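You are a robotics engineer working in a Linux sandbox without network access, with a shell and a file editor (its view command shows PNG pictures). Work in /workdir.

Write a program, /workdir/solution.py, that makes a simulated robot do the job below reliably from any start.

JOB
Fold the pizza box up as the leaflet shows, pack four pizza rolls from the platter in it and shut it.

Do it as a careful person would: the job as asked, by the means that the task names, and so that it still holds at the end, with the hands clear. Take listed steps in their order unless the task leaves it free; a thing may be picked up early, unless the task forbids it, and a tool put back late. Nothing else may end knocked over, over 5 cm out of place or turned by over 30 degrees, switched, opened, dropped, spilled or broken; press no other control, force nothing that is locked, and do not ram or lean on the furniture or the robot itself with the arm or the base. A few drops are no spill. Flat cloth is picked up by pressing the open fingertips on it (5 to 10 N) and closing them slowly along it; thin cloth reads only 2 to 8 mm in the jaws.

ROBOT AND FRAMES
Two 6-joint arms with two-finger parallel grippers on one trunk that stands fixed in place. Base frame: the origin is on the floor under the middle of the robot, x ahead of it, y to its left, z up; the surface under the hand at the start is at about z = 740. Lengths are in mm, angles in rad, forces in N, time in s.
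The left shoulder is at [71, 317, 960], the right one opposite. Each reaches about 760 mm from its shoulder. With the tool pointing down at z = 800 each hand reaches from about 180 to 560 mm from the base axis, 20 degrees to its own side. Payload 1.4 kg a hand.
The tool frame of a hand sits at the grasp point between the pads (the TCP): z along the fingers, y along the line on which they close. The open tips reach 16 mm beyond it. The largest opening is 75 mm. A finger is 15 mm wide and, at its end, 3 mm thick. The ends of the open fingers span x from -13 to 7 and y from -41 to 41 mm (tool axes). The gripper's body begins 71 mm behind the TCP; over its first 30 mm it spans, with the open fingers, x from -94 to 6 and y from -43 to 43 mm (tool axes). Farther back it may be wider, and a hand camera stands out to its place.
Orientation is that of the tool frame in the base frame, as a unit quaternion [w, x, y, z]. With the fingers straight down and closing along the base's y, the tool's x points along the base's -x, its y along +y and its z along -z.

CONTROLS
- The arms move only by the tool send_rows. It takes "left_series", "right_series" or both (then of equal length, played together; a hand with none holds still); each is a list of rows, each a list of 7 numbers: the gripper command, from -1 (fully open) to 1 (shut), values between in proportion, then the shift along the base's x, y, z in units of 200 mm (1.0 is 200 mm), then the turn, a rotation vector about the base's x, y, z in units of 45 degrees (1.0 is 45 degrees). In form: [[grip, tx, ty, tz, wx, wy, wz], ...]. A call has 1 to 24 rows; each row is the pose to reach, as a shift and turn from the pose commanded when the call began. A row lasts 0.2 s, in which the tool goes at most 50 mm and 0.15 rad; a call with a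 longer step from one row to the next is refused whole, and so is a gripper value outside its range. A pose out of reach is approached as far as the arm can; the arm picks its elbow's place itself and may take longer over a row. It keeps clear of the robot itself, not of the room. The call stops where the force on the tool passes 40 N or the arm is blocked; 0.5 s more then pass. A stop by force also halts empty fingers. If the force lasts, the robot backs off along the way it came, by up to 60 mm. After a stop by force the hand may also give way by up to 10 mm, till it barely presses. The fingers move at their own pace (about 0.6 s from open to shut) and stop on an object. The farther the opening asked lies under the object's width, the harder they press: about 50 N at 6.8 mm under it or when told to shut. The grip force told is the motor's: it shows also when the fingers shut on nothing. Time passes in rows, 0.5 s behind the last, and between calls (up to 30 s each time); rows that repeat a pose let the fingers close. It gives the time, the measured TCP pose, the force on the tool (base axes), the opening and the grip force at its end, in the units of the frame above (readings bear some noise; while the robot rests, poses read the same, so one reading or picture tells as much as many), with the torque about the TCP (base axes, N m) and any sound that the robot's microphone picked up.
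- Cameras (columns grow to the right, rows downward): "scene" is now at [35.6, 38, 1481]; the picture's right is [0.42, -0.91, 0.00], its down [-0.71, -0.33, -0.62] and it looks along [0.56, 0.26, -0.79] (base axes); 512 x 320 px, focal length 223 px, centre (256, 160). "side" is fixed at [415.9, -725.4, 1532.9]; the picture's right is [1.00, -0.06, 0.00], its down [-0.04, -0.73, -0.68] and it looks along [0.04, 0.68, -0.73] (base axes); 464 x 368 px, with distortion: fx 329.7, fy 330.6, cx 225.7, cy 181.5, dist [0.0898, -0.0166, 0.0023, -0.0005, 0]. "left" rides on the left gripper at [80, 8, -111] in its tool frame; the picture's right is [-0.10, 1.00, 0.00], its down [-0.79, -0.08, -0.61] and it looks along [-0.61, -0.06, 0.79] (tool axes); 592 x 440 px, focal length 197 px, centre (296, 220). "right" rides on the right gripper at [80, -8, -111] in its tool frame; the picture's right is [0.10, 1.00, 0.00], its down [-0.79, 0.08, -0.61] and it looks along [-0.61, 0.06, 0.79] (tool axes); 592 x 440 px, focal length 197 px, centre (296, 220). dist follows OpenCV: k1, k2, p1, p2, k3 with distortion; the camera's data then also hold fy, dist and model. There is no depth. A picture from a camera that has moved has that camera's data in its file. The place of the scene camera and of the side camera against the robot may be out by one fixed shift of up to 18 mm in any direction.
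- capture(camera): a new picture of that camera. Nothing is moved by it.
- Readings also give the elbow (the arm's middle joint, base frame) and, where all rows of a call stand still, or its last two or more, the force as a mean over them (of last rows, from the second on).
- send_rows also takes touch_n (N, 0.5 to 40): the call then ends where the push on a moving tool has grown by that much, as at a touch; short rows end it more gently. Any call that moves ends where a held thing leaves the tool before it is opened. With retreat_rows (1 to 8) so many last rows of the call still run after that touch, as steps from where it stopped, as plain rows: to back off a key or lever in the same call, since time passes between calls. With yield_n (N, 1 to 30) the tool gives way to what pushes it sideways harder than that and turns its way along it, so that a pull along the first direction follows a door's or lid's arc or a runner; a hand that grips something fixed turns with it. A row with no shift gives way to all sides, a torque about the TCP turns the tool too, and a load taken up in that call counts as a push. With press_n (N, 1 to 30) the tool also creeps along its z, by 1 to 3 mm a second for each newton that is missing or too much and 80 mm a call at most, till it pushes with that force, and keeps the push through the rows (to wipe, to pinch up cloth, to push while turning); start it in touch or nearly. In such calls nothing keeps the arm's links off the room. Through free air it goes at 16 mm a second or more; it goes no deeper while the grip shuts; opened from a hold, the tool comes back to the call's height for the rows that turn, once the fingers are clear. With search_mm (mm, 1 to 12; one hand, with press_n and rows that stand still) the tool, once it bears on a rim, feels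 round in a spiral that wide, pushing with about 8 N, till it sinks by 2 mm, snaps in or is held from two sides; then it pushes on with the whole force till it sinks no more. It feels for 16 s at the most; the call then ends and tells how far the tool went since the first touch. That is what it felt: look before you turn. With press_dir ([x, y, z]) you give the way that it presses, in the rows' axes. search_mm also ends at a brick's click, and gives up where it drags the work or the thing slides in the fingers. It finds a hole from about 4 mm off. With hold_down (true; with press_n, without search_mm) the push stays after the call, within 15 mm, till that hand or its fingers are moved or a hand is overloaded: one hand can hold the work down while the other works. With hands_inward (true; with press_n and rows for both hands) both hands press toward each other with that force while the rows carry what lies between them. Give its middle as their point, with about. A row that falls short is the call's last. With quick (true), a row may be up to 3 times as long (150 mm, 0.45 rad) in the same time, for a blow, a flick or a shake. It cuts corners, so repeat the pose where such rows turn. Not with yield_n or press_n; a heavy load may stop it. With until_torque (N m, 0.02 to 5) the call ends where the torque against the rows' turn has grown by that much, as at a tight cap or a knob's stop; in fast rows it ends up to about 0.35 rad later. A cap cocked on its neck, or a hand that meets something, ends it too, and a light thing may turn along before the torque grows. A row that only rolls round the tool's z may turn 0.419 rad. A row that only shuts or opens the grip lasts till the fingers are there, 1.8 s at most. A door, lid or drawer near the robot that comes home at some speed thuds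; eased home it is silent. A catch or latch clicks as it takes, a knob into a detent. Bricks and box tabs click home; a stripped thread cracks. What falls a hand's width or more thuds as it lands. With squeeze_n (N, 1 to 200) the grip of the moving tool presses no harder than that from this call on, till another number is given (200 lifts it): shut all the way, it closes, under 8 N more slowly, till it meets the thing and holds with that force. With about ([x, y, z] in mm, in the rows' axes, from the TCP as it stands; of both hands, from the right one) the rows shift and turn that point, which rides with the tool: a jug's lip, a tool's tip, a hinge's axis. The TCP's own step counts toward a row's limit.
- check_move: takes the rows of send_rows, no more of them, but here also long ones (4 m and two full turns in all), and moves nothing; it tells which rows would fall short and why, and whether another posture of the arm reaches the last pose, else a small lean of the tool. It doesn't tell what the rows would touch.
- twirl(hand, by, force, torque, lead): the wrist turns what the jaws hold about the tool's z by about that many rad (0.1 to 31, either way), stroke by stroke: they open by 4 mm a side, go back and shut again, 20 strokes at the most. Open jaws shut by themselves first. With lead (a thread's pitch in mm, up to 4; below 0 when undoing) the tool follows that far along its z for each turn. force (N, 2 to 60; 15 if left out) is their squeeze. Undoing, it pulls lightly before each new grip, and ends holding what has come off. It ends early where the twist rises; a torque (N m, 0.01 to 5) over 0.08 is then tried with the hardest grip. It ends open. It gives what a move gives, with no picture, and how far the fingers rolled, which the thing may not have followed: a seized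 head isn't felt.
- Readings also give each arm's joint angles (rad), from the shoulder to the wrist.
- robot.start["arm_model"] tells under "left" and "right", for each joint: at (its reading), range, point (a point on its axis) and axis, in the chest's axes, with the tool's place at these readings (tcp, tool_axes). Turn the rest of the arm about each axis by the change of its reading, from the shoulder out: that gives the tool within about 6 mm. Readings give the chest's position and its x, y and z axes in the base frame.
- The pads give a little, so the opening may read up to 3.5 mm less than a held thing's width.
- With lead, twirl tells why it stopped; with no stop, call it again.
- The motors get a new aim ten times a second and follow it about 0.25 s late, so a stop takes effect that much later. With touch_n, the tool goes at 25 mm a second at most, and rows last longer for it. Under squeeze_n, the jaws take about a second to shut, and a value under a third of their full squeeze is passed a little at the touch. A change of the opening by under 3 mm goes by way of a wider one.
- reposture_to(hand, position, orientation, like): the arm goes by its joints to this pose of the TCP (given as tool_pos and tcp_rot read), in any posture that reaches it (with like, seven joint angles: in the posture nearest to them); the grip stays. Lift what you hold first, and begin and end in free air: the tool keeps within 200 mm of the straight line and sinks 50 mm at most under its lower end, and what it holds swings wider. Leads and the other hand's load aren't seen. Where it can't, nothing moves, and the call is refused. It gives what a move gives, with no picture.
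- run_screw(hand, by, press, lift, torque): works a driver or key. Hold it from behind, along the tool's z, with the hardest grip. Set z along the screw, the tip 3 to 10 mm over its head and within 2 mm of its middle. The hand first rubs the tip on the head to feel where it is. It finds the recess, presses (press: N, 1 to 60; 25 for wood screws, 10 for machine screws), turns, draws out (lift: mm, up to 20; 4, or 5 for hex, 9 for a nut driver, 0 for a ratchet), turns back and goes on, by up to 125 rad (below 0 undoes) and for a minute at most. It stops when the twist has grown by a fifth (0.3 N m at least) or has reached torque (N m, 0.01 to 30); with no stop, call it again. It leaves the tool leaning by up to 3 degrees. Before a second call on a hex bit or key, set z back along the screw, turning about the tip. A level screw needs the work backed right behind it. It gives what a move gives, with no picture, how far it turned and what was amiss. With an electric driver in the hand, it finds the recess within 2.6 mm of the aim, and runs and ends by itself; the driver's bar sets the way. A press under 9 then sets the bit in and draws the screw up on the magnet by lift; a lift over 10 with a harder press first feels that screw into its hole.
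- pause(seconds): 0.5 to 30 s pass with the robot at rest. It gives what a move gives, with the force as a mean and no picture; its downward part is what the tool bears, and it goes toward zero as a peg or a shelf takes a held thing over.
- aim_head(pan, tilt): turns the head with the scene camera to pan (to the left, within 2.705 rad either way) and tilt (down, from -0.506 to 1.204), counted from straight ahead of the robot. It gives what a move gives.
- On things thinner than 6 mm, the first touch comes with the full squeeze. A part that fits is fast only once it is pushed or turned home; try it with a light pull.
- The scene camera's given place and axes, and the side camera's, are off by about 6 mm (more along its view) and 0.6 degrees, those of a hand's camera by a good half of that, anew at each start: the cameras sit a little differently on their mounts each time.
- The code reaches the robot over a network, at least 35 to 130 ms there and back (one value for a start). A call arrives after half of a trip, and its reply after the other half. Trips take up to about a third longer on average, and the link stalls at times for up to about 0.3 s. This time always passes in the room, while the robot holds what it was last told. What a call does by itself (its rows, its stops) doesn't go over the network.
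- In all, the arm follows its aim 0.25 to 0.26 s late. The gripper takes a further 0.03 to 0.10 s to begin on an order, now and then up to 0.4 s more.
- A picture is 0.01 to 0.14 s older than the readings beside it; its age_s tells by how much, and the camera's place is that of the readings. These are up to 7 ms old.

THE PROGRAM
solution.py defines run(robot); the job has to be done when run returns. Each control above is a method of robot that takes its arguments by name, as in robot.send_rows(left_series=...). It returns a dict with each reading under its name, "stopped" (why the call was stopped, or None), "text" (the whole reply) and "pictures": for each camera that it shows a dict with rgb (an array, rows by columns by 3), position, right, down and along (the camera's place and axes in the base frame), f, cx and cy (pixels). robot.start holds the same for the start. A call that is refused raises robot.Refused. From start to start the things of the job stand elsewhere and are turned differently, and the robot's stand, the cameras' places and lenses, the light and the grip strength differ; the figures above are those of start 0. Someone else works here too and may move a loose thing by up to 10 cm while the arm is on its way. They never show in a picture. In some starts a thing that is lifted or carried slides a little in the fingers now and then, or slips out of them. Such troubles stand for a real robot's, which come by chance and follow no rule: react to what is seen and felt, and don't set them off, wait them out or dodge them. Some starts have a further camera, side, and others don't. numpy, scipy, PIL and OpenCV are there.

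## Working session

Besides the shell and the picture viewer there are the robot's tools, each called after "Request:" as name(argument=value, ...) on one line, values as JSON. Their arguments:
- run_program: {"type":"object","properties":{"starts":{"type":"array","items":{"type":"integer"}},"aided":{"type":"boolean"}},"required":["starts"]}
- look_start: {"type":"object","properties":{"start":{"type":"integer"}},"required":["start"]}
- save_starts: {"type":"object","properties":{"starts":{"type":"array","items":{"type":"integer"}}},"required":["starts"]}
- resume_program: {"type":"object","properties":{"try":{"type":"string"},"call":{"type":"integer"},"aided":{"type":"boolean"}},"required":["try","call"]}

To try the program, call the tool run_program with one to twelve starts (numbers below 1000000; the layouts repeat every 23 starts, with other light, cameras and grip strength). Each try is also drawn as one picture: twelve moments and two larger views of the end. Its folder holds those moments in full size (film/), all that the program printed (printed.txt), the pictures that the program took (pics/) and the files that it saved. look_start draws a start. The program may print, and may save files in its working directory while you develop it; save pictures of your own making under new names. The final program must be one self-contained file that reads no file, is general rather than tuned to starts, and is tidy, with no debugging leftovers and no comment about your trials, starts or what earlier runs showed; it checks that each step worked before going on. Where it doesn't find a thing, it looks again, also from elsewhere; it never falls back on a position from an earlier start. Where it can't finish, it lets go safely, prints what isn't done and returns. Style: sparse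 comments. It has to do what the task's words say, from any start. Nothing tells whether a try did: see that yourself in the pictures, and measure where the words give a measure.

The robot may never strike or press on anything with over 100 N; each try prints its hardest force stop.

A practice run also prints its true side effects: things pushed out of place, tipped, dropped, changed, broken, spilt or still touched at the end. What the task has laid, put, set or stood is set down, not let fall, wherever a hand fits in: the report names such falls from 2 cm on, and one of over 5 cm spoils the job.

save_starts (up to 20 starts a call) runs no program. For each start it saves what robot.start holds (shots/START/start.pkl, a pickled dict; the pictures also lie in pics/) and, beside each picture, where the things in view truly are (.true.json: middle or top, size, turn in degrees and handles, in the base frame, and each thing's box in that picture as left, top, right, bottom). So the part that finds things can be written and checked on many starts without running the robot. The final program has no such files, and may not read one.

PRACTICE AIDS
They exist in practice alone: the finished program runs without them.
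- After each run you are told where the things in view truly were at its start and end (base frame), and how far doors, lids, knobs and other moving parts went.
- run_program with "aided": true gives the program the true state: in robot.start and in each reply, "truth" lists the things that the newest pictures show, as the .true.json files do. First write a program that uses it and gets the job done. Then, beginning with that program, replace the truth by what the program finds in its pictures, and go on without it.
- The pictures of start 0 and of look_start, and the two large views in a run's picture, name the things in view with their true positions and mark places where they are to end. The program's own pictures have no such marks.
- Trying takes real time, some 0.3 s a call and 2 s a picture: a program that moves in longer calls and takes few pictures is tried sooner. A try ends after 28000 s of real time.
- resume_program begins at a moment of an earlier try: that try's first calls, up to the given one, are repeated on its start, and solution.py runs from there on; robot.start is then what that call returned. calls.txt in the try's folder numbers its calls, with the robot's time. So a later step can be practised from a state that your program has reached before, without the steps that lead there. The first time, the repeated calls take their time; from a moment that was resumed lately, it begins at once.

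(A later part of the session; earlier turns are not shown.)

Request:
resume_program(try="054_start58", call=394, aided=true)

```text
start 58: the program ran to its end; ended at 635 s after 41 calls; force stops 0; side effects: pizza box lid is still touched; picture: runs/055_start58/film.png
truly, at the start (base frame, mm): pizza box middle [390.0, -195.0, 741.0], turned -178.0 degrees; pizza roll middle [379.0, 193.0, 754.0], turned -41.0 degrees; pizza box inside top [390.0, -197.0, 743.0], turned -178.0 degrees; pizza roll middle [506.0, 207.0, 754.0], turned -161.0 degrees; pizza roll middle [441.0, 264.0, 754.0], turned 119.0 degrees; pizza roll middle [444.0, 136.0, 754.0], turned 39.0 degrees; pizza box right front ear middle [270.0, -76.0, 741.0], turned to -0.0 degrees (shut 90.0, open 0.0); pizza box right side middle [274.0, -199.0, 741.0], turned to 0.0 degrees (shut 90.0, open 0.0); pizza box front wall middle [386.0, -74.0, 741.0], turned to -0.0 degrees (shut 90.0, open 0.0); pizza box wall top middle [385.0, -47.0, 741.0], turned to -0.0 degrees (shut 90.0, open 0.0); pizza box inner wall middle [384.0, -20.0, 741.0], turned to 0.0 degrees (shut 90.0, open 0.0); platter middle [443.0, 200.0, 745.0], turned -41.0 degrees; pizza box right back ear middle [278.0, -319.0, 741.0], turned to 0.0 degrees (shut 90.0, open 0.0); pizza box left front ear middle [501.0, -69.0, 741.0], turned to -0.0 degrees (shut 90.0, open 0.0); pizza box back wall middle [394.0, -316.0, 741.0], turned to -0.0 degrees (shut 90.0, open 0.0); pizza box left side middle [505.0, -192.0, 741.0], turned to 0.0 degrees (shut 90.0, open 0.0)
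truly, at the end (base frame, mm): pizza box middle [367.0, -54.0, 741.0], turned 180.0 degrees; pizza roll middle [379.0, 193.0, 754.0], turned -41.0 degrees; pizza box inside top [367.0, -55.0, 743.0], turned 180.0 degrees; pizza roll middle [506.0, 207.0, 754.0], turned -161.0 degrees; pizza roll middle [441.0, 264.0, 754.0], turned 119.0 degrees; pizza roll middle [444.0, 136.0, 754.0], turned 39.0 degrees; pizza box lid middle [367.0, -129.0, 867.0], turned to 52.0 degrees (shut 90.0, open 0.0); pizza box wall top middle [367.0, 40.0, 790.0], turned to 79.3 degrees (shut 90.0, open 0.0); pizza box inner wall middle [367.0, 36.0, 767.0], turned to 99.7 degrees (shut 90.0, open 0.0); pizza box front wall middle [367.0, 43.0, 766.0], turned to 89.5 degrees (shut 90.0, open 0.0); pizza box right front ear middle [305.0, 40.0, 766.0], turned to 89.6 degrees (shut 90.0, open 0.0); pizza box left lid wing middle [455.0, -111.0, 861.0], turned to 84.8 degrees (shut 90.0, open 0.0); pizza box right lid wing middle [280.0, -110.0, 861.0], turned to 90.9 degrees (shut 90.0, open 0.0); pizza box lid flap middle [367.0, -71.0, 938.0], turned to 93.5 degrees (shut 90.0, open 0.0); pizza box back wall middle [366.0, -160.0, 763.0], turned to 64.9 degrees (shut 90.0, open 0.0); pizza box right side middle [275.0, -53.0, 766.0], turned to 88.7 degrees (shut 90.0, open 0.0)
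truly, parts that move: pizza box right front ear turns from 90 (shut) to 0 (open) degrees: -0 at the start, -0 to 89.7 on the way, 89.6 at the end; pizza box right side turns from 90 (shut) to 0 (open) degrees: 0 at the start, 0 to 90.1 on the way, 88.7 at the end; pizza box front wall turns from 90 (shut) to 0 (open) degrees: -0 at the start, -0 to 90.2 on the way, 89.5 at the end; pizza box wall top turns from 90 (shut) to 0 (open) degrees: -0 at the start, -0 to 79.3 on the way, 79.3 at the end; pizza box inner wall turns from 90 (shut) to 0 (open) degrees: 0 at the start, 0 to 103.7 on the way, 99.7 at the end; pizza box right back ear turns from 90 (shut) to 0 (open) degrees: 0 at the start, 0 to 160 on the way, 87.9 at the end; pizza box left front ear turns from 90 (shut) to 0 (open) degrees: -0 at the start, -0 to -0 on the way, -0 at the end; pizza box back wall turns from 90 (shut) to 0 (open) degrees: -0 at the start, -0.1 to 90.5 on the way, 64.9 at the end
```

```bash
cd /workdir; dev/o | cut -c1-190 | head -70; ls runs/055*/pics | tail -8
```

```text
shut (1, 15) (0, 0, -15)
[18.  4.] BW 24 piv[360.0, -303.0, 762.0] t595.7 r[ -5.9 195.5  72.9] ph45 g0.0/39 F[ 2. -2. -0.] box[ 361 -163  741],-1,0 FL=93 nW=91 fW=85
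[36.  4.] BW 37 piv[360.0, -298.0, 771.0] t597.5 r[ -3.9 164.  127.8] ph45 g0.0/39 F[-2.  3. -1.] box[ 361 -163  741],-1,0 FL=93 LID=4 nW=91 fW=85
[53.  4.] BW 50 piv[360.0, -290.0, 779.0] t599.3 r[ -4.7 114.9 166. ] ph45 g0.0/39 F[-1.  3.  0.] box[ 361 -163  742],-1,0 FL=93 LID=7 nW=91 fW=85
[71.  4.] BW 66 piv[360.0, -280.0, 785.0] t600.9 r[ -5.9  57.2 179.9] ph45 g0.0/40 F[-3.  4.  1.] box[ 361 -163  742],-1,0 FL=93 LID=10 fW=85 nW=91
[88.  4.] BW 83 piv[360.0, -265.0, 789.0] t602.5 r[ -5.2  -0.1 177.8] ph45 g0.0/40 F[-5.  6. -1.] box[ 361 -163  742],-1,0 LID=10 FL=93 fW=85 nW=91
[88 15] BW 90 piv[360.0, -259.0, 789.0] t603.7 r[ -4.3 -25.  173. ] ph48 g0.0/39 F[ 4. -0. -0.] box[ 361 -163  741],-1,0 LID=12 FL=93 fW=85 nW=91
[88 25] BW 90 piv[360.0, -259.0, 789.0] t604.7 r[ -4.6 -43.5 166.4] ph52 g0.0/39 F[-2.  2.  2.] box[ 361 -163  741],-1,0 LID=21 FL=94 fW=84 nW=91
[88 35] BW 90 piv[360.0, -259.0, 789.0] t605.7 r[ -4.5 -64.2 155.8] ph54 g0.0/40 F[0. 3. 1.] box[ 361 -163  741],-1,0 LID=31 FL=97 fW=84 nW=91
free BW 85 piv[361.0, -226.0, 789.0] t609.6 r[ -4.4 -64.4 155.5] ph54 g0.0/39 F[-0.  1.  1.] box[ 362 -126  741],0,0 LID=22 FL=94 fW=84 nW=91 BW=86 fBE=89
MARK half 416
45 BW 90 piv[362.0, -212.0, 790.0] t610.6 r[ -6.4 -83.7 143.3] ph56 g0.0/39 F[-0. -0.  2.] box[ 362 -115  741],0,0 LID=23 FL=94 fW=84 nW=91 BW=89 fBE=90
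55 BW 90 piv[362.0, -206.0, 789.0] t611.6 r[ -7.  -95.6 126.1] ph60 g0.0/39 F[-3.  2.  2.] box[ 362 -109  741],0,0 LID=30 fW=84 FL=94 nW=91 BW=90 fBE=90
62 BW 90 piv[362.0, -205.0, 789.0] t612.8 r[  -6.5 -105.9  115.3] ph62 g0.0/39 F[-1.  2.  2.] box[ 362 -109  741],0,0 LID=39 fW=84 nW=91 FL=94 BW=90 fBE=90
69 BW 90 piv[362.0, -205.0, 789.0] t613.8 r[  -6.1 -113.8  101.2] ph63 g0.0/39 F[-0.  1.  3.] box[ 362 -109  741],0,0 LID=50 FL=94 fW=86 nW=91 BW=90 fBE=90
75 BW 90 piv[362.0, -205.0, 789.0] t614.8 r[  -5.2 -116.3   88.2] ph65 g0.0/39 F[0. 1. 3.] box[ 362 -109  741],0,0 LID=60 FL=94 BW=90 fW=86 nW=91 fBE=90
81 BW 90 piv[362.0, -205.0, 789.0] t615.9 r[  -5.3 -121.9   75.5] ph67 g0.0/40 F[0. 0. 2.] box[ 362 -109  741],0,0 LID=70 FL=94 BW=90 fW=87 nW=91 fBE=90
86 BW 90 piv[362.0, -206.0, 789.0] t617.5 r[  -5.1 -123.1   67. ] ph68 g0.0/40 F[2. 3. 9.] box[ 362 -109  741],0,0 FL=94 LID=77 BW=90 fW=87 nW=91 fBE=90
90 BW 90 piv[363.0, -205.0, 789.0] t619.1 r[  -6.  -123.7   66.6] ph68 g0.0/39 F[ 2.  4. 13.] box[ 363 -109  741],0,0 FL=94 LID=77 BW=90 fW=87 nW=91 fBE=90
93 BW 90 piv[368.0, -201.0, 789.0] t620.7 r[ -10.9 -127.9   66.1] ph68 g0.0/39 F[ 6.  4. 16.] box[ 368 -104  741],0,0 FL=94 LID=77 BW=90 fW=87 nW=91 fBE=90
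off BW 65 piv[366.0, -170.0, 785.0] t624.7 r[ 25.1  -9.1 119. ] ph74 g0.0/39 F[ 1.  1. -2.] box[367 -54 741],0,0 LID=52 fW=85 nW=91 FL=94 BW=65
later BW 65 piv[366.0, -170.0, 785.0] t635.4 r[ 24.9  -9.3 119.3] ph74 g0.0/40 F[ 0.  0. -1.] box[367 -54 741],0,0 LID=52 fW=85 nW=91 FL=94 BW=65
475_left.json
475_left.png
479_left.json
479_left.png
485_left.json
485_left.png
491_left.json
491_left.png
```

```bash
cd /workdir; ls; ls dev; wc -l dev/*.py; ls runs | tail -5
```

```text
dev
pics
runs
shots
solution.py
start0
tmp
bot.py
bot2.py
bot3.py
cal2.py
cal3.py
cal4.py
calfit.py
core.py
est.py
exp.py
job.py
kin.py
mont.py
o
rep.py
v.py
vis0.py
world.py
   58 dev/bot.py
   38 dev/bot2.py
   89 dev/bot3.py
   18 dev/cal2.py
   26 dev/cal3.py
   18 dev/cal4.py
   28 dev/calfit.py
  190 dev/core.py
  228 dev/est.py
    4 dev/exp.py
  168 dev/job.py
   65 dev/kin.py
   18 dev/mont.py
   16 dev/rep.py
   12 dev/v.py
   58 dev/vis0.py
   56 dev/world.py
 1090 total
051_start58
052_start58
053_start58
054_start58
055_start58
```

```bash
cd /workdir; cat dev/core.py
```

```text
import copy,sys,glob,pickle,itertools
from bot import Log,load,blend
from world import *
np.set_printoptions(precision=1,suppress=True,linewidth=220,legacy='1.25')
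L_,R_=H
def other(h): return H[h=='left']
def up(M,dz): return T(None,[0,0,dz])@M
def back(M,d): return M@T(None,[0,0,-d])
HOME={h:T(DOWN,[215,-610*SIGN[h],950]) for h in H}
STIFF=np.array([80,80,80,10,10,10])
def within(h,M):
    q=ik(h,M)[0]; lo=LIM[:,0]+[.02,.02,.5,.02,.02,.02]; short=max(lo[2]-q[2],0)
    return fk(h,np.clip(q+short*np.array([0,-.5,1,-.5,0,0]),lo,LIM[:,1]-.02))
class Stuck(Exception): pass
class Core:
    def __init__(s,robot):
        s.r=robot; s.last=robot.start; s.e=Est(robot.start); s.cmd={h:s.read(h) for h in H}; s.gap={h:75. for h in H}
        s.bias={h:np.zeros(3) for h in H}; s.unsure={}; s.rng=np.random.default_rng(0); s.back=610; s.k=0; s.th={}; s.note(robot.start)
    def read(s,h): return pose_of(s.last,h)
    def q(s,h): return ik(h,s.read(h))[0]
    @property
    def B(s): return s.e.box()
    @property
    def ang(s): return s.e.x[ANG]
    def at(s,h): return inv(s.B)@s.e.true(h,s.q(h))
    def jaws(s,h): return s.last[h+'_finger_gap']
    def aim(s,h,M,F=None,y=0):
        A=s.e.aim(h,T(None,s.bias[h])@s.B@M)
        if F is None: return A
        q=ik(h,A)[0]; _,pt,ax=axes(h,q)
        dq=np.cross(ax,(ap(A,[1,y,16])-pt)/1000)@(s.B[:3,:3]@F)/STIFF; X=fk(h,q+dq)
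        over=max(1,np.linalg.norm(X[:3,3]-A[:3,3])/105,abs(X[2,3]-A[2,3])/75,np.linalg.norm(logr(X[:3,:3]@A[:3,:3].T))/.36)
        return fk(h,q+dq/over)
    def play(s,h,way,step=40,turn=.13,**kw):
        A,g=s.cmd[h],s.gap[h]; rows=[]
        for B,gb in way:
            g=g if gb is None else gb
            n=int(max(np.linalg.norm(B[:3,3]-A[:3,3])/step,np.linalg.norm(logr(B[:3,:3]@A[:3,:3].T))/turn))+1
            rows+=[(blend(A,B,k/n),g) for k in range(1,n+1)]; A=B
        m=iks(h,[M for M,_ in rows])[1]
        if m<-.03 and s.last['t']>getattr(s,'tr',0)+10: s.tr=s.last['t']; print('REACH',h,round(m,2))
        if m<-.25: raise Stuck('a pose is out of reach')
        rows=[(within(h,M),g) for M,g in rows]
        size=-(-len(rows)//-(-len(rows)//24))
        for i in range(0,len(rows),size):
            A=s.cmd[h]; part=rows[i:i+size]
            a=[[float(np.clip(1-g/37.5,-1,1)),*map(float,(M[:3,3]-A[:3,3])/200),*map(float,logr(M[:3,:3]@A[:3,:3].T)/(np.pi/4))] for M,g in part]
            r=s.last=s.r.send_rows(**{h+'_series':a},**kw); s.note(r); s.cmd[h],s.gap[h]=part[-1]
            extra=[l[:150] for l in r['text'].split('\n') if not l.startswith(('t:','left_','right_','chest','head','left joints','right joints','stops so'))]
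            if extra: print('   >',r['t'],extra)
            if r['stopped']: s.cmd[h]=s.read(h); return False
        return True
    def move(s,h,way,**kw): return s.play(h,[(s.aim(h,w[0],*w[2:]),w[1]) for w in way],**kw)
    def to(s,h,M,g=None,F=None,y=0,**kw): return s.move(h,[(M,g,F,y)],**kw)
    def wait(s,h,rows): return s.play(h,[(s.cmd[h],None)]*rows)
    def exact(s,h,M,g=None,tol=1.):
        for k in range(4):
            s.to(h,M,g); err=s.B[:3,:3]@(M-s.at(h))[:3,3]
            if np.linalg.norm(err)<tol or k==3: break
            s.bias[h]+=np.clip(err*.8,-8,8)
    def lag(s,h): return ik(h,s.cmd[h])[0]-s.q(h)
    def push(s,h,dq,y=0):
        """the force at the fingertip that such a lag of the joints stands for"""
        A,pt,ax=axes(h,s.q(h)); Jt=np.cross(ax,(ap(A,[1,y,16])-pt)/1000)
        return np.linalg.lstsq(Jt/STIFF[:,None]**.5,dq*STIFF**.5,rcond=None)[0]@s.B[:3,:3]
    def follow(s,h,M,g=None,most=18,tol=2.,tries=3,step=12,**kw):
        """goes to a pose against whatever resists, with a limited force"""
        q=ik(h,s.aim(h,M))[0]
        for k in range(tries):
            dq=s.lag(h); dq*=min(1,most/(np.linalg.norm(s.push(h,dq))+.01))
            if not s.play(h,[(fk(h,q+dq),g)],step=step,**kw): return False
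            if np.linalg.norm(ap(M,[1,0,16])-ap(s.at(h),[1,0,16]))<tol: return True
        return False
    def room(s,h,Q,g,skip=(),B=None,ang=None,fine=True,others=None):
        """least clearance of each posture from the room, the card and the other arm"""
        P,r=spheres(h,Q,g); o=other(h); d=to_card(P,r,s.B if B is None else B,s.ang if ang is None else ang,skip)
        apart=[to_arm(P,r,*spheres(o,q,s.jaws(o)))-10 for q in([s.q(o)] if others is None else others)]
        return np.min([to_room(P,r,s.back),d[:,:None if fine else -NF].min(1),*apart],0)
    def travel(s,h,M,g=None):
        s.bias[h]=np.zeros(3); g=s.gap[h] if g is None else g; A,B=s.read(h),s.aim(h,M); q0,q1=ik(h,A)[0],ik(h,B)[0]
        real=lambda Q:Q+s.e.dq(h,q1,s.e.x)
        def judge(via):
            pts=[q0,*via,q1]; Q=np.vstack([np.linspace(a,b,int(abs(b-a).max()/.07)+2)[1:] for a,b in zip(pts,pts[1:])])
            d=s.room(h,real(Q),g); far=[abs(Q-q).max(1)*120 for q in(q0,q1)]
            need=np.minimum(22,np.minimum(ends[0]-3+far[0]*.5,ends[1]-3+far[1]*.5))
            return (d-need).min(),Q
        ends=s.room(h,real(np.array([q0,q1])),g); best=judge([])
        for k in range(150):
            if best[0]>=0: break
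            dz=[30,60,100,150][k%4]; via=[]
            for X,q in((A,q0),(B,q1)):
                v,m=ik(h,up(X,dz)); via.append(v if m>0 else q-[0,dz/400,0,0,0,0])
            if k>3: via=[via[0],(via[0]+via[1])/2+s.rng.normal(0,.35,6)*[1,1,1,1.5,1.5,1],via[1]][k%3==0:3-(k%5==0)]
            best=max(best,judge(np.clip(via,LIM[:,0]+.05,LIM[:,1]-.05)),key=lambda t:t[0])
        if best[0]<0: print('TIGHT',h,best[0].round(),ends.round())
        Q=best[1]
        s.resync(h); ok=s.play(h,[(fk(h,q),g) for q in Q[(len(Q)-1)%2::2]],step=48,turn=.145)
        if s.resync(h): ok=s.play(h,[(B,g)])
        return ok
    def resync(s,h):
        D=inv(s.cmd[h])@s.read(h)
        if np.linalg.norm(D[:3,3])<11 and np.linalg.norm(logr(D[:3,:3]))<.05: return False
        print('RESYNC',D[:3,3]); s.cmd[h]=s.read(h); return True
    def home(s,h):
        q=s.q(h)
        if q[2]<.9: s.resync(h); s.play(h,[(fk(h,q+[0,-.35,.45,-.1,0,0]),None)])
        s.travel(h,inv(s.B)@HOME[h],75)
    def choose(s,hands,options,make,g=30,skip=(),cost=lambda o:0,others=None):
        """the arm and option whose poses keep best within reach and clear"""
        out=[]
        for h,o in itertools.product(hands,options):
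            Q,m=iks(h,[s.aim(h,M) for M in make(*o)])
            c=s.room(h,Q+s.e.dq(h,Q[0],s.e.x),g,skip,fine=False,others=others).min() if m>0 else 0
            out.append((min(m/.25,c/15,1)-5*(m<.02)-2*(c<0)-cost(o)-.02*abs(Q[0]-s.q(h)).max(),h,o,round(m,2),round(c)))
        t=max(out,key=lambda t:t[0])
        if s.loud or t[0]<.3: print('  choose',round(t[0],2),*t[1:])
        return t[1],t[2]
    def snap(s,h):
        r=s.r.capture(camera=h); s.note(r); return s.q(h),r['pictures'][h],inv(s.read(h))@camT(r['pictures'][h])
    def hidden(s,p,C,hands):
        mask=np.zeros(p['rgb'].shape[:2],np.uint8)
        for o in hands:
            P,rr=spheres(o,s.q(o),s.jaws(o)); Pc=ap(inv(C),P[0])
            for u,z,a in zip(proj(p,Pc),Pc,rr):
                if z[2]>a+20: cv2.circle(mask,tuple(int(v) for v in u),int((a+12)*p['f']*np.linalg.norm(z)/z[2]**2),1,-1)
        return mask
    def own(s,h,p,g):
        mask=np.zeros(p['rgb'].shape[:2],np.uint8); y=g/2
        for m in(1,-1):
            for part in([(6,-9,-114),(6,21,-114),(6,22,-90),(6,-9,-90)],[(6,-9,-96),(6,31,-95),(6,43,-78),(6,37,-58),(6,-9,-58)],
                        [(6,y-1,18),(6,y+4,18),(-8,y-1,17),(6,y+22,-48),(6,y+22,-75),(6,y-2,-64),(-52,y-1,-56)]):
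                cv2.fillConvexPoly(mask,cv2.convexHull(np.int32(proj(p,ap(inv(s.e.TC[h]),np.multiply(part,[1,m,1]))))),1)
        return cv2.dilate(mask,np.ones((7,7)))
    def fit(s,h,shot=None):
        """updates the estimate from a picture of the hand's camera, if the picture bears it out"""
        q,p,_=shot or s.snap(h); pic=Pic(p,s.hidden(p,camT(p),[other(h)])|s.own(h,p,s.jaws(h))); s.e.moved(h,q); s.k+=1; A=s.e.true(h,q); x0=s.e.x[:3].copy(); res=[]
        merit=lambda n,share,chi:n*(1.5-.5/max(share,.1))-.3*chi
        def priors():
            for wide in(0,1,2.5):
                e=copy.deepcopy(s.e); i=np.arange(NX)[PLAY[h]]; e.P[i,i]+=(wide*SPLAY)**2; e.shake(5*wide,2*wide); yield e,1-.04*wide
            for v in locate(pic,s.e.camera(h,q,s.e.x)[0],s.ang,x0,126,40):
                e=copy.deepcopy(s.e); e.place(v[1:],8,3); yield e,.8
        for k,(prior,trust) in enumerate(priors()):
            e=copy.deepcopy(prior); r=e.update(h,q,pic,s.unsure); res.append((merit(*r)*trust,r,prior,e)); _,r,prior,e=max(res,key=lambda t:t[0])
            if r[0]>40 and r[1]>(.84 if k<2 else .72): break
        changed=dict(s.unsure); new={}
        for n in HINGES:
            good,seen=e.share.get(n,(0,0))
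            if e.locked and n in FRONT: continue
            if n in changed or r[1]>.55 and seen>=12 and good<.3*seen:
                lo,hi=changed.get(n,(-9,111)); A0=np.r_[e.ang(n),np.arange(lo,hi+1,3.)]; score=e.scan(h,q,pic,n,A0)-abs(A0-A0[0])/20
                if n in changed or score.max()>score[0]+8: new[n]=A0[score.argmax()]; prior.guess(n,new[n],3); e.x[4+HINGES.index(n)]=rad(new[n])
        if new: start=e.x; e=copy.deepcopy(prior); r=e.update(h,q,pic,start=start)
        copy.deepcopy(e).update(h,q,pic,start=e.x,draw=f'o{s.k:02d}.png')
        ok=r[0]>40 and r[1]>.66
        if ok: s.e=e; s.unsure={}
        err={SH[n]:(e.ang(SH[n]),t['now']) for n,t in s.fresh.items() if n in SH}; bad=' '.join(f'{n}:{a:.0f}/{b:.0f}' for n,(a,b) in err.items() if abs(a-b)>4 or n in new)
        if s.loud or not ok or len(res)>3 or set(new)-set(changed) or max([abs(a-b) for a,b in err.values()]+[0])>7: print(f'  look {s.k} {h[0]}',[round(t[0]) for t in res],r,'hand',(e.true(h,q)-A)[:3,3],'box',(e.x[:3]-x0)*[1,1,57.3],bad,'' if ok else 'LOST')
        return ok
    def look(s,h,**spans):
        """finds the box again; spans: for hinges just worked on, the least, likeliest and greatest angle"""
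        for n,(lo,a,hi) in spans.items(): s.e.guess(n,a,4); s.unsure[n]=(lo,hi)
        if s.fit(h): return True
        s.e.shake(10,4)
        for X,Y,z in((0,30,130),(-120,30,150),(60,40,110),(-200,40,120)):
            make=lambda az,fl,lean:[presser(X,Y,az,lean,fl,z)]
            _,o=s.choose([h],itertools.product(range(0,360,45),(0,1),(15,35)),make,30); s.travel(h,make(*o)[0])
            if s.fit(h): return False
        raise Stuck('the box is not to be seen')
    def reach(s,h,options,make,g,cost=lambda o:0,clear=20,others=None):
        """goes to the first pose of the best option, and makes sure that the box is still there"""
        options=list(options)
        for k in range(4):
            _,o=s.choose([h],options,make,clear,NAMES,cost,others); B=s.B; s.travel(h,make(*o)[0],g); stayed=s.look(h); D=inv(B)@s.B
            if stayed and np.linalg.norm(D[:3,3])<15 and abs(D[0,1])<.08: return o
        raise Stuck('the box does not stay put')
    def note(s,r):
        if r.get('truth'): s.fresh={t['name'].replace('pizza box ',''):t for t in r['truth']}; s.th.update(s.fresh)
    def say(s,tag,h,Hf=None,y=0):
        t=s.th['pizza box']; M=s.at(h) if Hf is None else inv(Hf)@s.at(h); R=(s.B if Hf is None else s.B@Hf)[:3,:3]
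        print(f"{tag} t{s.last['t']} {h[0]}{ap(M,[.5,y*s.jaws(h)/2,16])} ph{np.degrees(np.arctan2(-M[2,2],-M[1,2])):.0f} g{s.jaws(h)}/{s.last[h+'_finger_force']:.0f} F{(np.array(s.last[h+'_force'])@R).round()} box{np.int_(t['centre'])},{t['yaw']%360-180:.0f},{t['tilt']}",' '.join(f"{SH[n]}={t['now']:.0f}" for n,t in s.fresh.items() if n in SH and abs(t['now'])>1.5 and(s.show is None or SH[n] in s.show)))
    show=None; loud=0; unsure={}
SH={'right side':'nS','left side':'fS','right front ear':'nFE','left front ear':'fFE','right back ear':'nBE','left back ear':'fBE','front wall':'FW','wall top':'WT','inner wall':'IW','back wall':'BW','lid':'LID','right lid wing':'nW','left lid wing':'fW','lid flap':'FL'}
def mark(b,name):
    pickle.dump({**{k:v for k,v in b.__dict__.items() if k not in('r','last')},'n':b.r.n},open(f'ck_{name}.pkl','wb')); print('MARK',name,b.r.n)
def begin(cls,robot,ck=None):
    robot=Log(robot); sys.stdout=open('out.txt','w',buffering=1)
    if ck is None: return cls(robot)
    d=pickle.load(open(glob.glob(f'/workdir/runs/{ck[0]}*/ck_{ck[1]}.pkl')[0],'rb'))
    b=cls.__new__(cls); b.r=robot; b.last=robot.start; robot.n=d.pop('n'); b.__dict__.update(d); b.unsure={}; return b
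```

```bash
cd /workdir; cat dev/job.py
```

```text
from core import *
def side(flip): return -1 if flip else 1
def pol(r,a): return r*np.array([np.cos(rad(a)),np.sin(rad(a))])
SPAN={'S':(0,-45,45),'W':(-10,20,-40),'L':(0,-35,35)}
class Job(Core):
    slow=0
    def cheat_start(s):
        b=s.th['pizza box']; s.e.x[:3]=[*b['centre'][:2],rad(b['yaw']-90)]
        s.survey(R_)
    def now(s,n): return [t['now'] for k,t in s.th.items() if SH.get(k)==n][0]
    def survey(s,h):
        spots=[(-20,0,50,0),(-130,20,90,20),(-230,30,90,20),(-30,30,70,20)] if h==R_ else[(100,10,60,15),(110,30,90,25),(150,0,60,35)]; shots=[]
        for k,(X,Y,z,lean) in enumerate(spots):
            make=lambda az,fl:[presser(X,Y,az,lean,fl,z)]
            _,o=s.choose([h],itertools.product(range(60*k,360,180) if h==R_ else range(20*k,360,60),(0,1)),make,75); s.travel(h,make(*o)[0],75); shots.append(s.snap(h))
        s.e.TC[h]=hand_eye([p for _,p,_ in shots],shots[0][2])
        if s.e.TC[h] is None: raise Stuck('no eye')
        if not sum(s.fit(h,shot) for shot in shots): raise Stuck('survey')
    def pinch(s,n,N=21,top=118,phi=86,sq=13):
        w=WIDTH[n[-1]]; a0=s.e.ang(n); d=min(68-w,22)
        Hf=lambda:crease(s.ang,n); pose=lambda x,fl,phi,g:finger(Hf(),x,-d,1.5,phi,g,fl,0,-1); g=w*np.cos(rad(a0))+d; g0=min(g+6,75)
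        h=R_; o=s.reach(h,itertools.product(SPAN[n[-1]],(0,1)),lambda *o:[up(pose(*o,phi,g0),45),pose(*o,phi,g0),pose(*o,top,50)],g0,lambda o:abs(o[0])/200,70)
        y=-side(o[1]); F=lambda k:Hf()[:3,:3]@[0,-3*k,-N*k]; a0=s.now(n)
        def st():
            M=inv(Hf())@s.at(h); return f"{np.degrees(np.arctan2(-M[2,2],-M[1,2])):.1f} {ap(M,[.5,y*s.jaws(h)/2,16])[1:]} g{s.jaws(h)}/{s.last[h+'_finger_force']:.0f} F{(np.array(s.last[h+'_force'])@(s.B@Hf())[:3,:3]).round()[1:]}"
        s.exact(h,up(pose(*o,phi,g0),10),g0); held=False; log=[]
        if s.move(h,[(up(pose(*o,phi,g0),4),g0)]+[(pose(*o,phi,g0),g0,F(k),y*g0/2) for k in(0,.15,.4,.7,1)]):
            log.append(st())
            if s.move(h,[(pose(*o,phi,g),g-25,F(1),y*g/2)]*3,squeeze_n=sq):
                log.append(st())
                if s.move(h,[(pose(*o,u,g-(u-87)**2/200),g-25,F(1),y*g/2) for u in np.linspace(phi,top,6)[1:]],turn=.149,step=49): s.wait(h,2)
                held=s.last[h+'_finger_force']>4; log.append(f'g{s.jaws(h)} a{s.now(n)}')
        s.to(h,s.at(h),g0,None,squeeze_n=200); s.to(h,up(pose(*o,90,g0),45),g0); s.e.shake(3,1)
        print(f'pinch {n} {o} N{N} sq{sq} phi{phi} a{a0}',' | '.join(log),'=>',s.now(n))
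        a=s.e.ang(n); s.look(h,**{n:(a-3,a+10,a+24)}); return held
    def crimp(s,n,leans=(55,65,75,84),hold=15):
        w=WIDTH[n[-1]]; Hf=lambda:crease(s.ang,n)
        def depth(a0,phi): return min((w*np.sin(rad(a0))-.5)/np.sin(rad(phi)),w*.45)
        def pose(x,fl,a,phi,l,g): return finger(Hf(),x,*(pol(w,a)-pol(l,phi)+pol(1.5,phi-90)),phi,g,fl)
        def make(x,fl,phi,turn):
            a0=s.e.ang(n); phi=max(phi,a0); l=depth(a0,phi); return [back(pose(x,fl,a0,phi,l,20),45)]+[pose(x,fl,a,max(a,phi),l,20) for a in(a0,90,turn)]
        h=R_; o=s.reach(h,itertools.product(SPAN[n[-1]],(0,1),leans,(120,127,134,141,147)),make,30,lambda o:abs(o[0])/200+(max(o[2],s.e.ang(n))-45)/150-o[3]/60)
        a0=s.e.ang(n); phi=max(o[2],a0); turn=o[3]; l=depth(a0,phi); P=lambda a,ph,g:pose(*o[:2],a,ph,l,g)
        g=min(l*np.tan(rad(phi-a0))+3,w*.8); out=T(None,Hf()[:3,:3]@[0,*pol(3,phi-90)]); print('crimp',n,o,'l',round(l),'g',round(g)); y=side(o[1]); s.show=[n]
        s.exact(h,back(out@P(a0,phi,g+7),l+8),g+7,1.5); s.exact(h,out@P(a0,phi,g+7),g+7)
        s.move(h,[(P(a0,phi,g),0)]*2); s.say('shut',h,Hf(),y)
        if s.jaws(h)<.8:
            s.to(h,back(P(a0,phi,g),45),30); s.e.shake(5,2); s.look(h,**{n:(0,a0-4,a0+6)}); return False
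        s.move(h,[(P(t,max(t,phi),3),0) for t in np.linspace(a0,turn,12)[1:]]); s.wait(h,hold); s.say('held',h,Hf(),y); held=.8<s.jaws(h)<5
        rest=max(turn*.57,phi-10); X=P(rest,max(rest,phi),3)
        s.move(h,[(P(t,max(t,phi),3),0) for t in np.linspace(turn,rest,6)[1:]]); s.to(h,X,25); s.to(h,up(X,45))
        s.e.shake(8,3); s.look(h,**{n:(turn*.57-15,turn*.56,turn*.57+3) if held else(a0-6,a0+10,75)}); return held
    def squeeze(s,n,peak,top=122,N=22,hold=3):
        w=WIDTH[n[-1]]; Hf=lambda:crease(s.ang,n); edge=w*np.cos(rad(s.e.ang(n)))+1.5; d=min(68-edge,40); g=d+edge; t=top-90
        pose=lambda x,fl,phi,g:finger(Hf(),x,-d,1.5,phi,g,fl,0,-1); end=(1.5+d*np.sin(rad(peak))+1.5*np.cos(rad(peak)))/np.sin(rad(peak-t))
        h=R_; o=s.reach(h,itertools.product(SPAN[n[-1]],(0,1)),lambda *o:[up(pose(*o,95,75),60),pose(*o,95,75),pose(*o,top,50)],75,lambda o:abs(o[0])/200,70)
        y=-side(o[1]); F=Hf()[:3,:3]@[0,-2,-N]; F2=Hf()[:3,:3]@[0,-6,-N]; s.show=[n]; print('squeeze',n,o,'d',round(d),'end',round(end,1))
        s.exact(h,up(pose(*o,95,75),10),75,2); s.move(h,[(pose(*o,95,75),75,F*k,y*37) for k in(0,.3,.65,1)])
        s.move(h,[(pose(*o,u,k),k,F,y*k/2) for u,k in zip(np.linspace(95,top,6),np.linspace(70,g-5,6))]); s.say('rolled',h,Hf(),y)
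        ks=np.linspace(g-9,end-1.5,int((g-end-8)/4)); s.move(h,[(pose(*o,top,k),k,F2,y*k/2) for k in ks]); s.say('shut',h,Hf(),y); s.last=s.r.pause(seconds=hold); s.note(s.last); s.say('held',h,Hf(),y)
        s.move(h,[(pose(*o,top,k),k,F,y*k/2) for k in np.linspace(end+5,g-5,5)]+[(pose(*o,100,70),70)]); s.to(h,up(pose(*o,95,70),60))
        s.e.shake(4,2); s.look(h,**{n:(s.e.ang(n)-4,peak*.55,97)})
    def shift(s,goal,n='nS',x=-45):
        w=WIDTH['S']; pose=lambda fl,p,lean:finger(crease(s.ang,n),x,*pol(w-24,s.e.ang(n)),s.e.ang(n)+lean,0,fl,p,0)
        def way():
            D=inv(s.B)@goal; return [blend(np.eye(4),D,t) for t in np.linspace(0,1,int(max(np.linalg.norm(D[:3,3])/15,abs(logr(D[:3,:3])[2])/.06))+2)]
        W=way(); make=lambda *o:[up(pose(*o),45)]+[X@pose(*o) for X in(W[0],W[len(W)//2],W[-1])]
        h=R_; o=s.reach(h,itertools.product((0,1),(0,-20,20),(0,10)),make,30,lambda o:abs(o[1])/100+o[2]/50,30)
        M=pose(*o); s.exact(h,M,30,1.5); s.move(h,[(M,0)]*2); A=s.at(h)
        s.move(h,[(X@M,0) for X in way()[1:]]); s.show=[n]; s.say('shifted',h); C=s.at(h)@inv(A); N=s.B@C
        s.to(h,C@M,30); s.to(h,up(C@M,45)); s.e.x[:3]=[*N[:2,3],np.arctan2(N[1,0],N[0,0])]; s.e.shake(6,4); s.look(h)
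    def fold(s,n,goal):
        phis=itertools.cycle((86,85.2,86.8,86,84.5,87.5)); squeezed=0
        for k in range(12):
            a=s.e.ang(n)
            if a>=goal or squeezed and a>goal-6: return
            if a<15: s.pinch(n,phi=next(phis))
            elif a<52:
                if not s.crimp(n): s.pinch(n,phi=next(phis))
            else: s.squeeze(n,158); squeezed+=1
        raise Stuck(n)
    def ear(s,n):
        m=1 if n[0]=='n' else -1; e=1 if n[1]=='F' else -1; h=R_
        def pose(fl,a,wall=90):
            y,z=pol(31.4,wall); R=rz(90-90*e-m*e*a)
            return T(R@rz(180*fl)@DOWN,[e*93.3,m*(91.6+y),z+1.5]+R@[45 if fl else 37,0,16])
        make=lambda fl,lead,top:[up(pose(fl,s.e.ang(n)+lead),40)]+[pose(fl,a) for a in np.linspace(s.e.ang(n)+lead,top,9)]
        fl,lead,top=s.reach(h,itertools.product((0,1),(0,8,16,24),(162,155,148,140,125,110)),make,30,lambda o:o[1]/100-o[2]/50)
        a0=s.e.ang(n)+lead; M=pose(fl,a0,s.e.ang(n[0]+'S')); g=26+lead; s.exact(h,M,g,1.5); s.move(h,[(M,0)]*2); s.show=[n,n[0]+'S']; held=s.jaws(h)>.8; rest=a0
        if held:
            s.move(h,[(pose(fl,a),0) for a in np.linspace(a0,top,int((top-a0)/8)+2)],turn=.149); s.wait(h,8); s.say(f'{n} {fl} {lead} {top}',h); rest=top*.52
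            s.move(h,[(pose(fl,a),0) for a in np.linspace(top,rest,int((top-rest)/8)+2)[1:]],turn=.149)
        M=pose(fl,rest,86); s.to(h,M,26); s.to(h,up(M,40))
        s.e.shake(4,2); s.look(h,**{n:(a0-lead-3,rest,rest+9)}); print('ear',n,s.e.ang(n).round(),s.now(n))
    def settle(s,goal,tol=18):
        for k in range(3):
            D=inv(s.B)@goal
            if np.linalg.norm(D[:2,3])<tol and abs(logr(D[:3,:3])[2])<rad(5): return
            s.shift(goal)
    def hold(s):
        pose=lambda fl,phi,p,z=1.5:finger(crease(s.ang,'FW'),0,86,z,phi,0,fl,p,0)
        h=L_; o=s.reach(h,itertools.product((0,1),(45,52),(0,-15,15)),lambda *o:[pose(*o,40),pose(*o)],0,lambda o:o[1]/200+abs(o[2])/150)
        s.exact(h,pose(*o,10),0,2); s.move(h,[(pose(*o,3),0,[0,0,-k]) for k in(0,3,6,8)]); s.say('hold',h)
        return pose(*o,60)
    def front(s):
        Hf=lambda:crease(s.ang,'FW')
        wall=lambda x,fl,p:finger(crease(s.ang,'nS'),x,*pol(26,s.e.ang('nS')),s.e.ang('nS')+2,0,fl,p,0)
        def pose(fl,p,I,O=None,phi=45):
            d=np.subtract(I if O is None else O,I); g=np.linalg.norm(d)
            return finger(Hf(),0,*I,90+np.degrees(np.arctan2(d[1],d[0])) if g else phi,g,fl,p,-1),g
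        def tip(fw,wt,iw,r=28): return pol(48.1,fw)+pol(6.6,fw+wt)+pol(r,fw+wt+iw)+pol(1.5,fw+wt+iw-90)
        lift=[(87,10)]+[tip(a,8,6)+pol(3,a-90) for a in(10,25,40,55,70,85)]+[tip(90,20,10)+[2,1]]
        roll=[(tip(89,35,12),(8,32)),(tip(85,55,15),(8,28)),(tip(86,70,25),(4,25)),(tip(87,75,45),(3.5,21)),((-24,24),(4,15)),((-16,15),(4,15))]
        make=lambda *o:[pose(*o,I)[0] for I in lift[::2]]+[pose(*o,*r)[0] for r in roll]+[up(pose(*o,*roll[-1])[0],60)]
        _,o=s.choose([L_],itertools.product((0,1),(0,-10,10,-20,20)),make,30,NAMES,lambda o:abs(o[1])/50)
        Q=iks(L_,[s.aim(L_,M) for M in make(*o)])[0]; s.travel(L_,pose(*o,(125,45))[0],0)
        w=s.reach(R_,itertools.product((-68,68),(0,1),(0,-15,15,-30,30)),lambda *w:[up(wall(*w),45),wall(*w)],30,lambda w:abs(w[2])/200+wall(*w)[0,3]/200,30,Q)
        print('front',o,w); M=wall(*w); s.exact(R_,M,30,1.5); s.move(R_,[(M,0)]*2); s.e.guess('nS',s.e.ang('nS'),3); s.e.shake(2,1); s.look(L_); s.show=['FW','WT','IW','nS','fS','nFE','fFE']
        M=s.cmd[R_]; s.play(R_,[(s.B@about([-96.6,0,0],[0,-rad(8),0])@inv(s.B)@M,0)],step=8); s.say('pitched',R_)
        s.exact(L_,pose(*o,(118,12))[0],0,2); s.move(L_,[pose(*o,lift[0])],step=15); s.say('under',L_,Hf())
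        s.play(R_,[(up(M,-5),0)],step=8); s.say('down',R_)
        for I in lift[1:]: s.follow(L_,*pose(*o,I),tol=4,tries=2); s.say(f'{I.round()}',L_,Hf())
        for r in roll: s.follow(L_,*pose(*o,*r),tol=3,most=14); s.say(f'{np.round(r[0])} {s.push(L_,s.lag(L_)).round()}',L_,Hf(),-side(o[0]))
        X=pose(*o,(-8,14),(1.5,14))[0]; s.follow(L_,X,20); s.o=o; s.M=M
    def seat(s,z=14,N=30,turn=16):
        Hf=lambda:crease(s.ang,'FW'); o=s.o; M=s.M; X=finger(Hf(),0,-3.3,z,90,0,*o,0)
        s.play(L_,[(s.cmd[L_],12)]*2); s.say('shut',L_,Hf())
        s.play(L_,[(s.cmd[L_],0)]*2,squeeze_n=N); s.say('shut',L_,Hf()); A=s.at(L_)
        for a in np.arange(4,turn+1,4):
            Y=Hf()@about([0,1.5,48],[rad(a),0,0])@inv(Hf())@A; s.to(L_,Y,0,[0,0,-a*.6]); s.say(f'roll{a}',L_,Hf())
            if 'click' in s.last['text']: break
        s.to(L_,A,35,squeeze_n=200); s.say('open',L_,Hf()); s.to(L_,up(X@T(rx(0)),60)); s.say('up',L_,Hf())
        s.e.lock(); s.e.shake(4,2); s.look(L_); s.play(R_,[(M,30)]); s.play(R_,[(up(M,50),30)]); s.say('end',R_)
    def bw(s):
        l=s.th['lid']; d=np.subtract(l['centre'],l['pivot']); tot=np.degrees(np.arctan2(d[2],-d[:2]@s.B[:2,0])); return f"BW {tot-l['now']:.0f} piv{l['pivot']}"
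    def rock(s,top=80):
        wall=lambda x,fl,p:finger(crease(s.ang,'nS'),x,*pol(22,s.e.ang('nS')),s.e.ang('nS'),0,fl,p,0)
        turn=lambda a:about([-96.6,0,0],[0,-rad(a),0])
        make=lambda *w:[up(wall(*w),45)]+[turn(a)@wall(*w) for a in np.linspace(0,top,5)]
        w=s.reach(R_,itertools.product((0,),(0,1),(0,-15,15,-30,30)),make,30,lambda w:abs(w[2])/200); M=wall(*w); print('rock',w)
        s.exact(R_,M,30,1.5); s.move(R_,[(M,0)]*2); s.show=['BW','LID','nBE','fBE','nW','fW','FL']
        for a in(20,40,60,top): s.move(R_,[(up(turn(b)@M,-3),0) for b in np.linspace(a-15,a,4)]); s.say(f'rock{a}',R_)
        s.move(R_,[(turn(b)@M,0) for b in np.linspace(top,0,14)]); s.say('back',R_); s.to(R_,M,30); s.to(R_,up(M,50)); s.e.shake(5,2); s.e.guess('BW',s.now('BW'),3); s.look(R_); print(s.e.ang('BW'),s.bw())
    def lidtip(s,fl,p,b,l,off=1.5):
        r=np.interp(b+l,[50,95],[158,125])
        return finger(crease(s.ang*0,'BW'),0,*(pol(48.1,b)+pol(r,b+l)+pol(off,b+l-90)),np.interp(b+l,[90,180],[45,70]),0,fl,p,-1)
    def shut(s,b1=88):
        Hf=lambda:crease(s.ang,'BW'); b0=s.e.ang('BW'); pose=s.lidtip
        wall=lambda x,fl,p:finger(crease(s.ang,'FW'),x,-3.3,20,90,0,fl,p,0)
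        arc=[(b,4) for b in np.linspace(b0,b1,5)]+[(b1,l) for l in(15,25,35)]
        make=lambda *o:[pose(*o,b0,0,30)]+[pose(*o,*a) for a in arc+[(b1,60),(b1,90)]]
        _,o=s.choose([R_],itertools.product((0,1),(0,-15,15)),make,0,NAMES,lambda o:abs(o[1])/100)
        Q=iks(R_,[s.aim(R_,M) for M in make(*o)[:-2]])[0]; s.travel(R_,back(make(*o)[0],60),0)
        w=s.reach(L_,itertools.product((0,),(0,1),(0,-15,15)),lambda *w:[up(wall(*w),50),wall(*w)],30,lambda w:abs(w[2])/200,30,Q); print('shut',o,w)
        M=wall(*w); s.exact(L_,M,30,1.5); s.move(L_,[(M,0)]*2,squeeze_n=200); s.to(L_,M,0,[0,0,-5]); s.to(R_,make(*o)[0]); s.show=['BW','LID','nBE','fBE','nW','fW','FL']
        for a in arc: s.follow(R_,pose(*o,*a),0,most=6,tol=4,tries=2); s.say(f'{np.round(a)} {s.bw()}',R_,Hf())
        s.to(L_,M,22); s.to(L_,finger(crease(s.ang,'FW'),0,6,56,80,0,*w[1:],0)); s.to(L_,finger(crease(s.ang,'FW'),0,60,70,55,0,*w[1:],0),0); s.say(f'free {s.bw()}',R_,Hf()); s.o=o; s.w=w
    def close(s,b1=88):
        Hf=lambda:crease(s.ang,'BW'); o=s.o; pose=s.lidtip
        for l in(45,55,62,69,75,81,86,90,93):
            s.follow(R_,pose(*o,b1,l),0,most=10,tol=3,tries=2); s.say(f'{l} {s.bw()}',R_,Hf())
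            if l in(55,75,90): s.snap(L_)
        s.wait(R_,5); s.to(R_,up(pose(*o,b1,90),60),step=10); s.say(f'off {s.bw()}',R_); s.snap(L_); s.last=s.r.pause(seconds=10); s.note(s.last); s.say(f'later {s.bw()}',R_)
    def hold2(s):
        pose=lambda fl,p,z=49.6:finger(crease(s.ang,'FW'),0,-3,z,50,0,fl,p,0)
        h=L_; o=s.reach(h,itertools.product((0,1),(0,-15,15)),lambda *o:[pose(*o,90),pose(*o)],0,lambda o:abs(o[1])/150)
        s.exact(h,pose(*o,58),0,2); s.move(h,[(pose(*o,51),0,[0,0,-k]) for k in(0,3,6,10,14,18,8)]); s.say('hold',h)
        return pose(*o,100)
```

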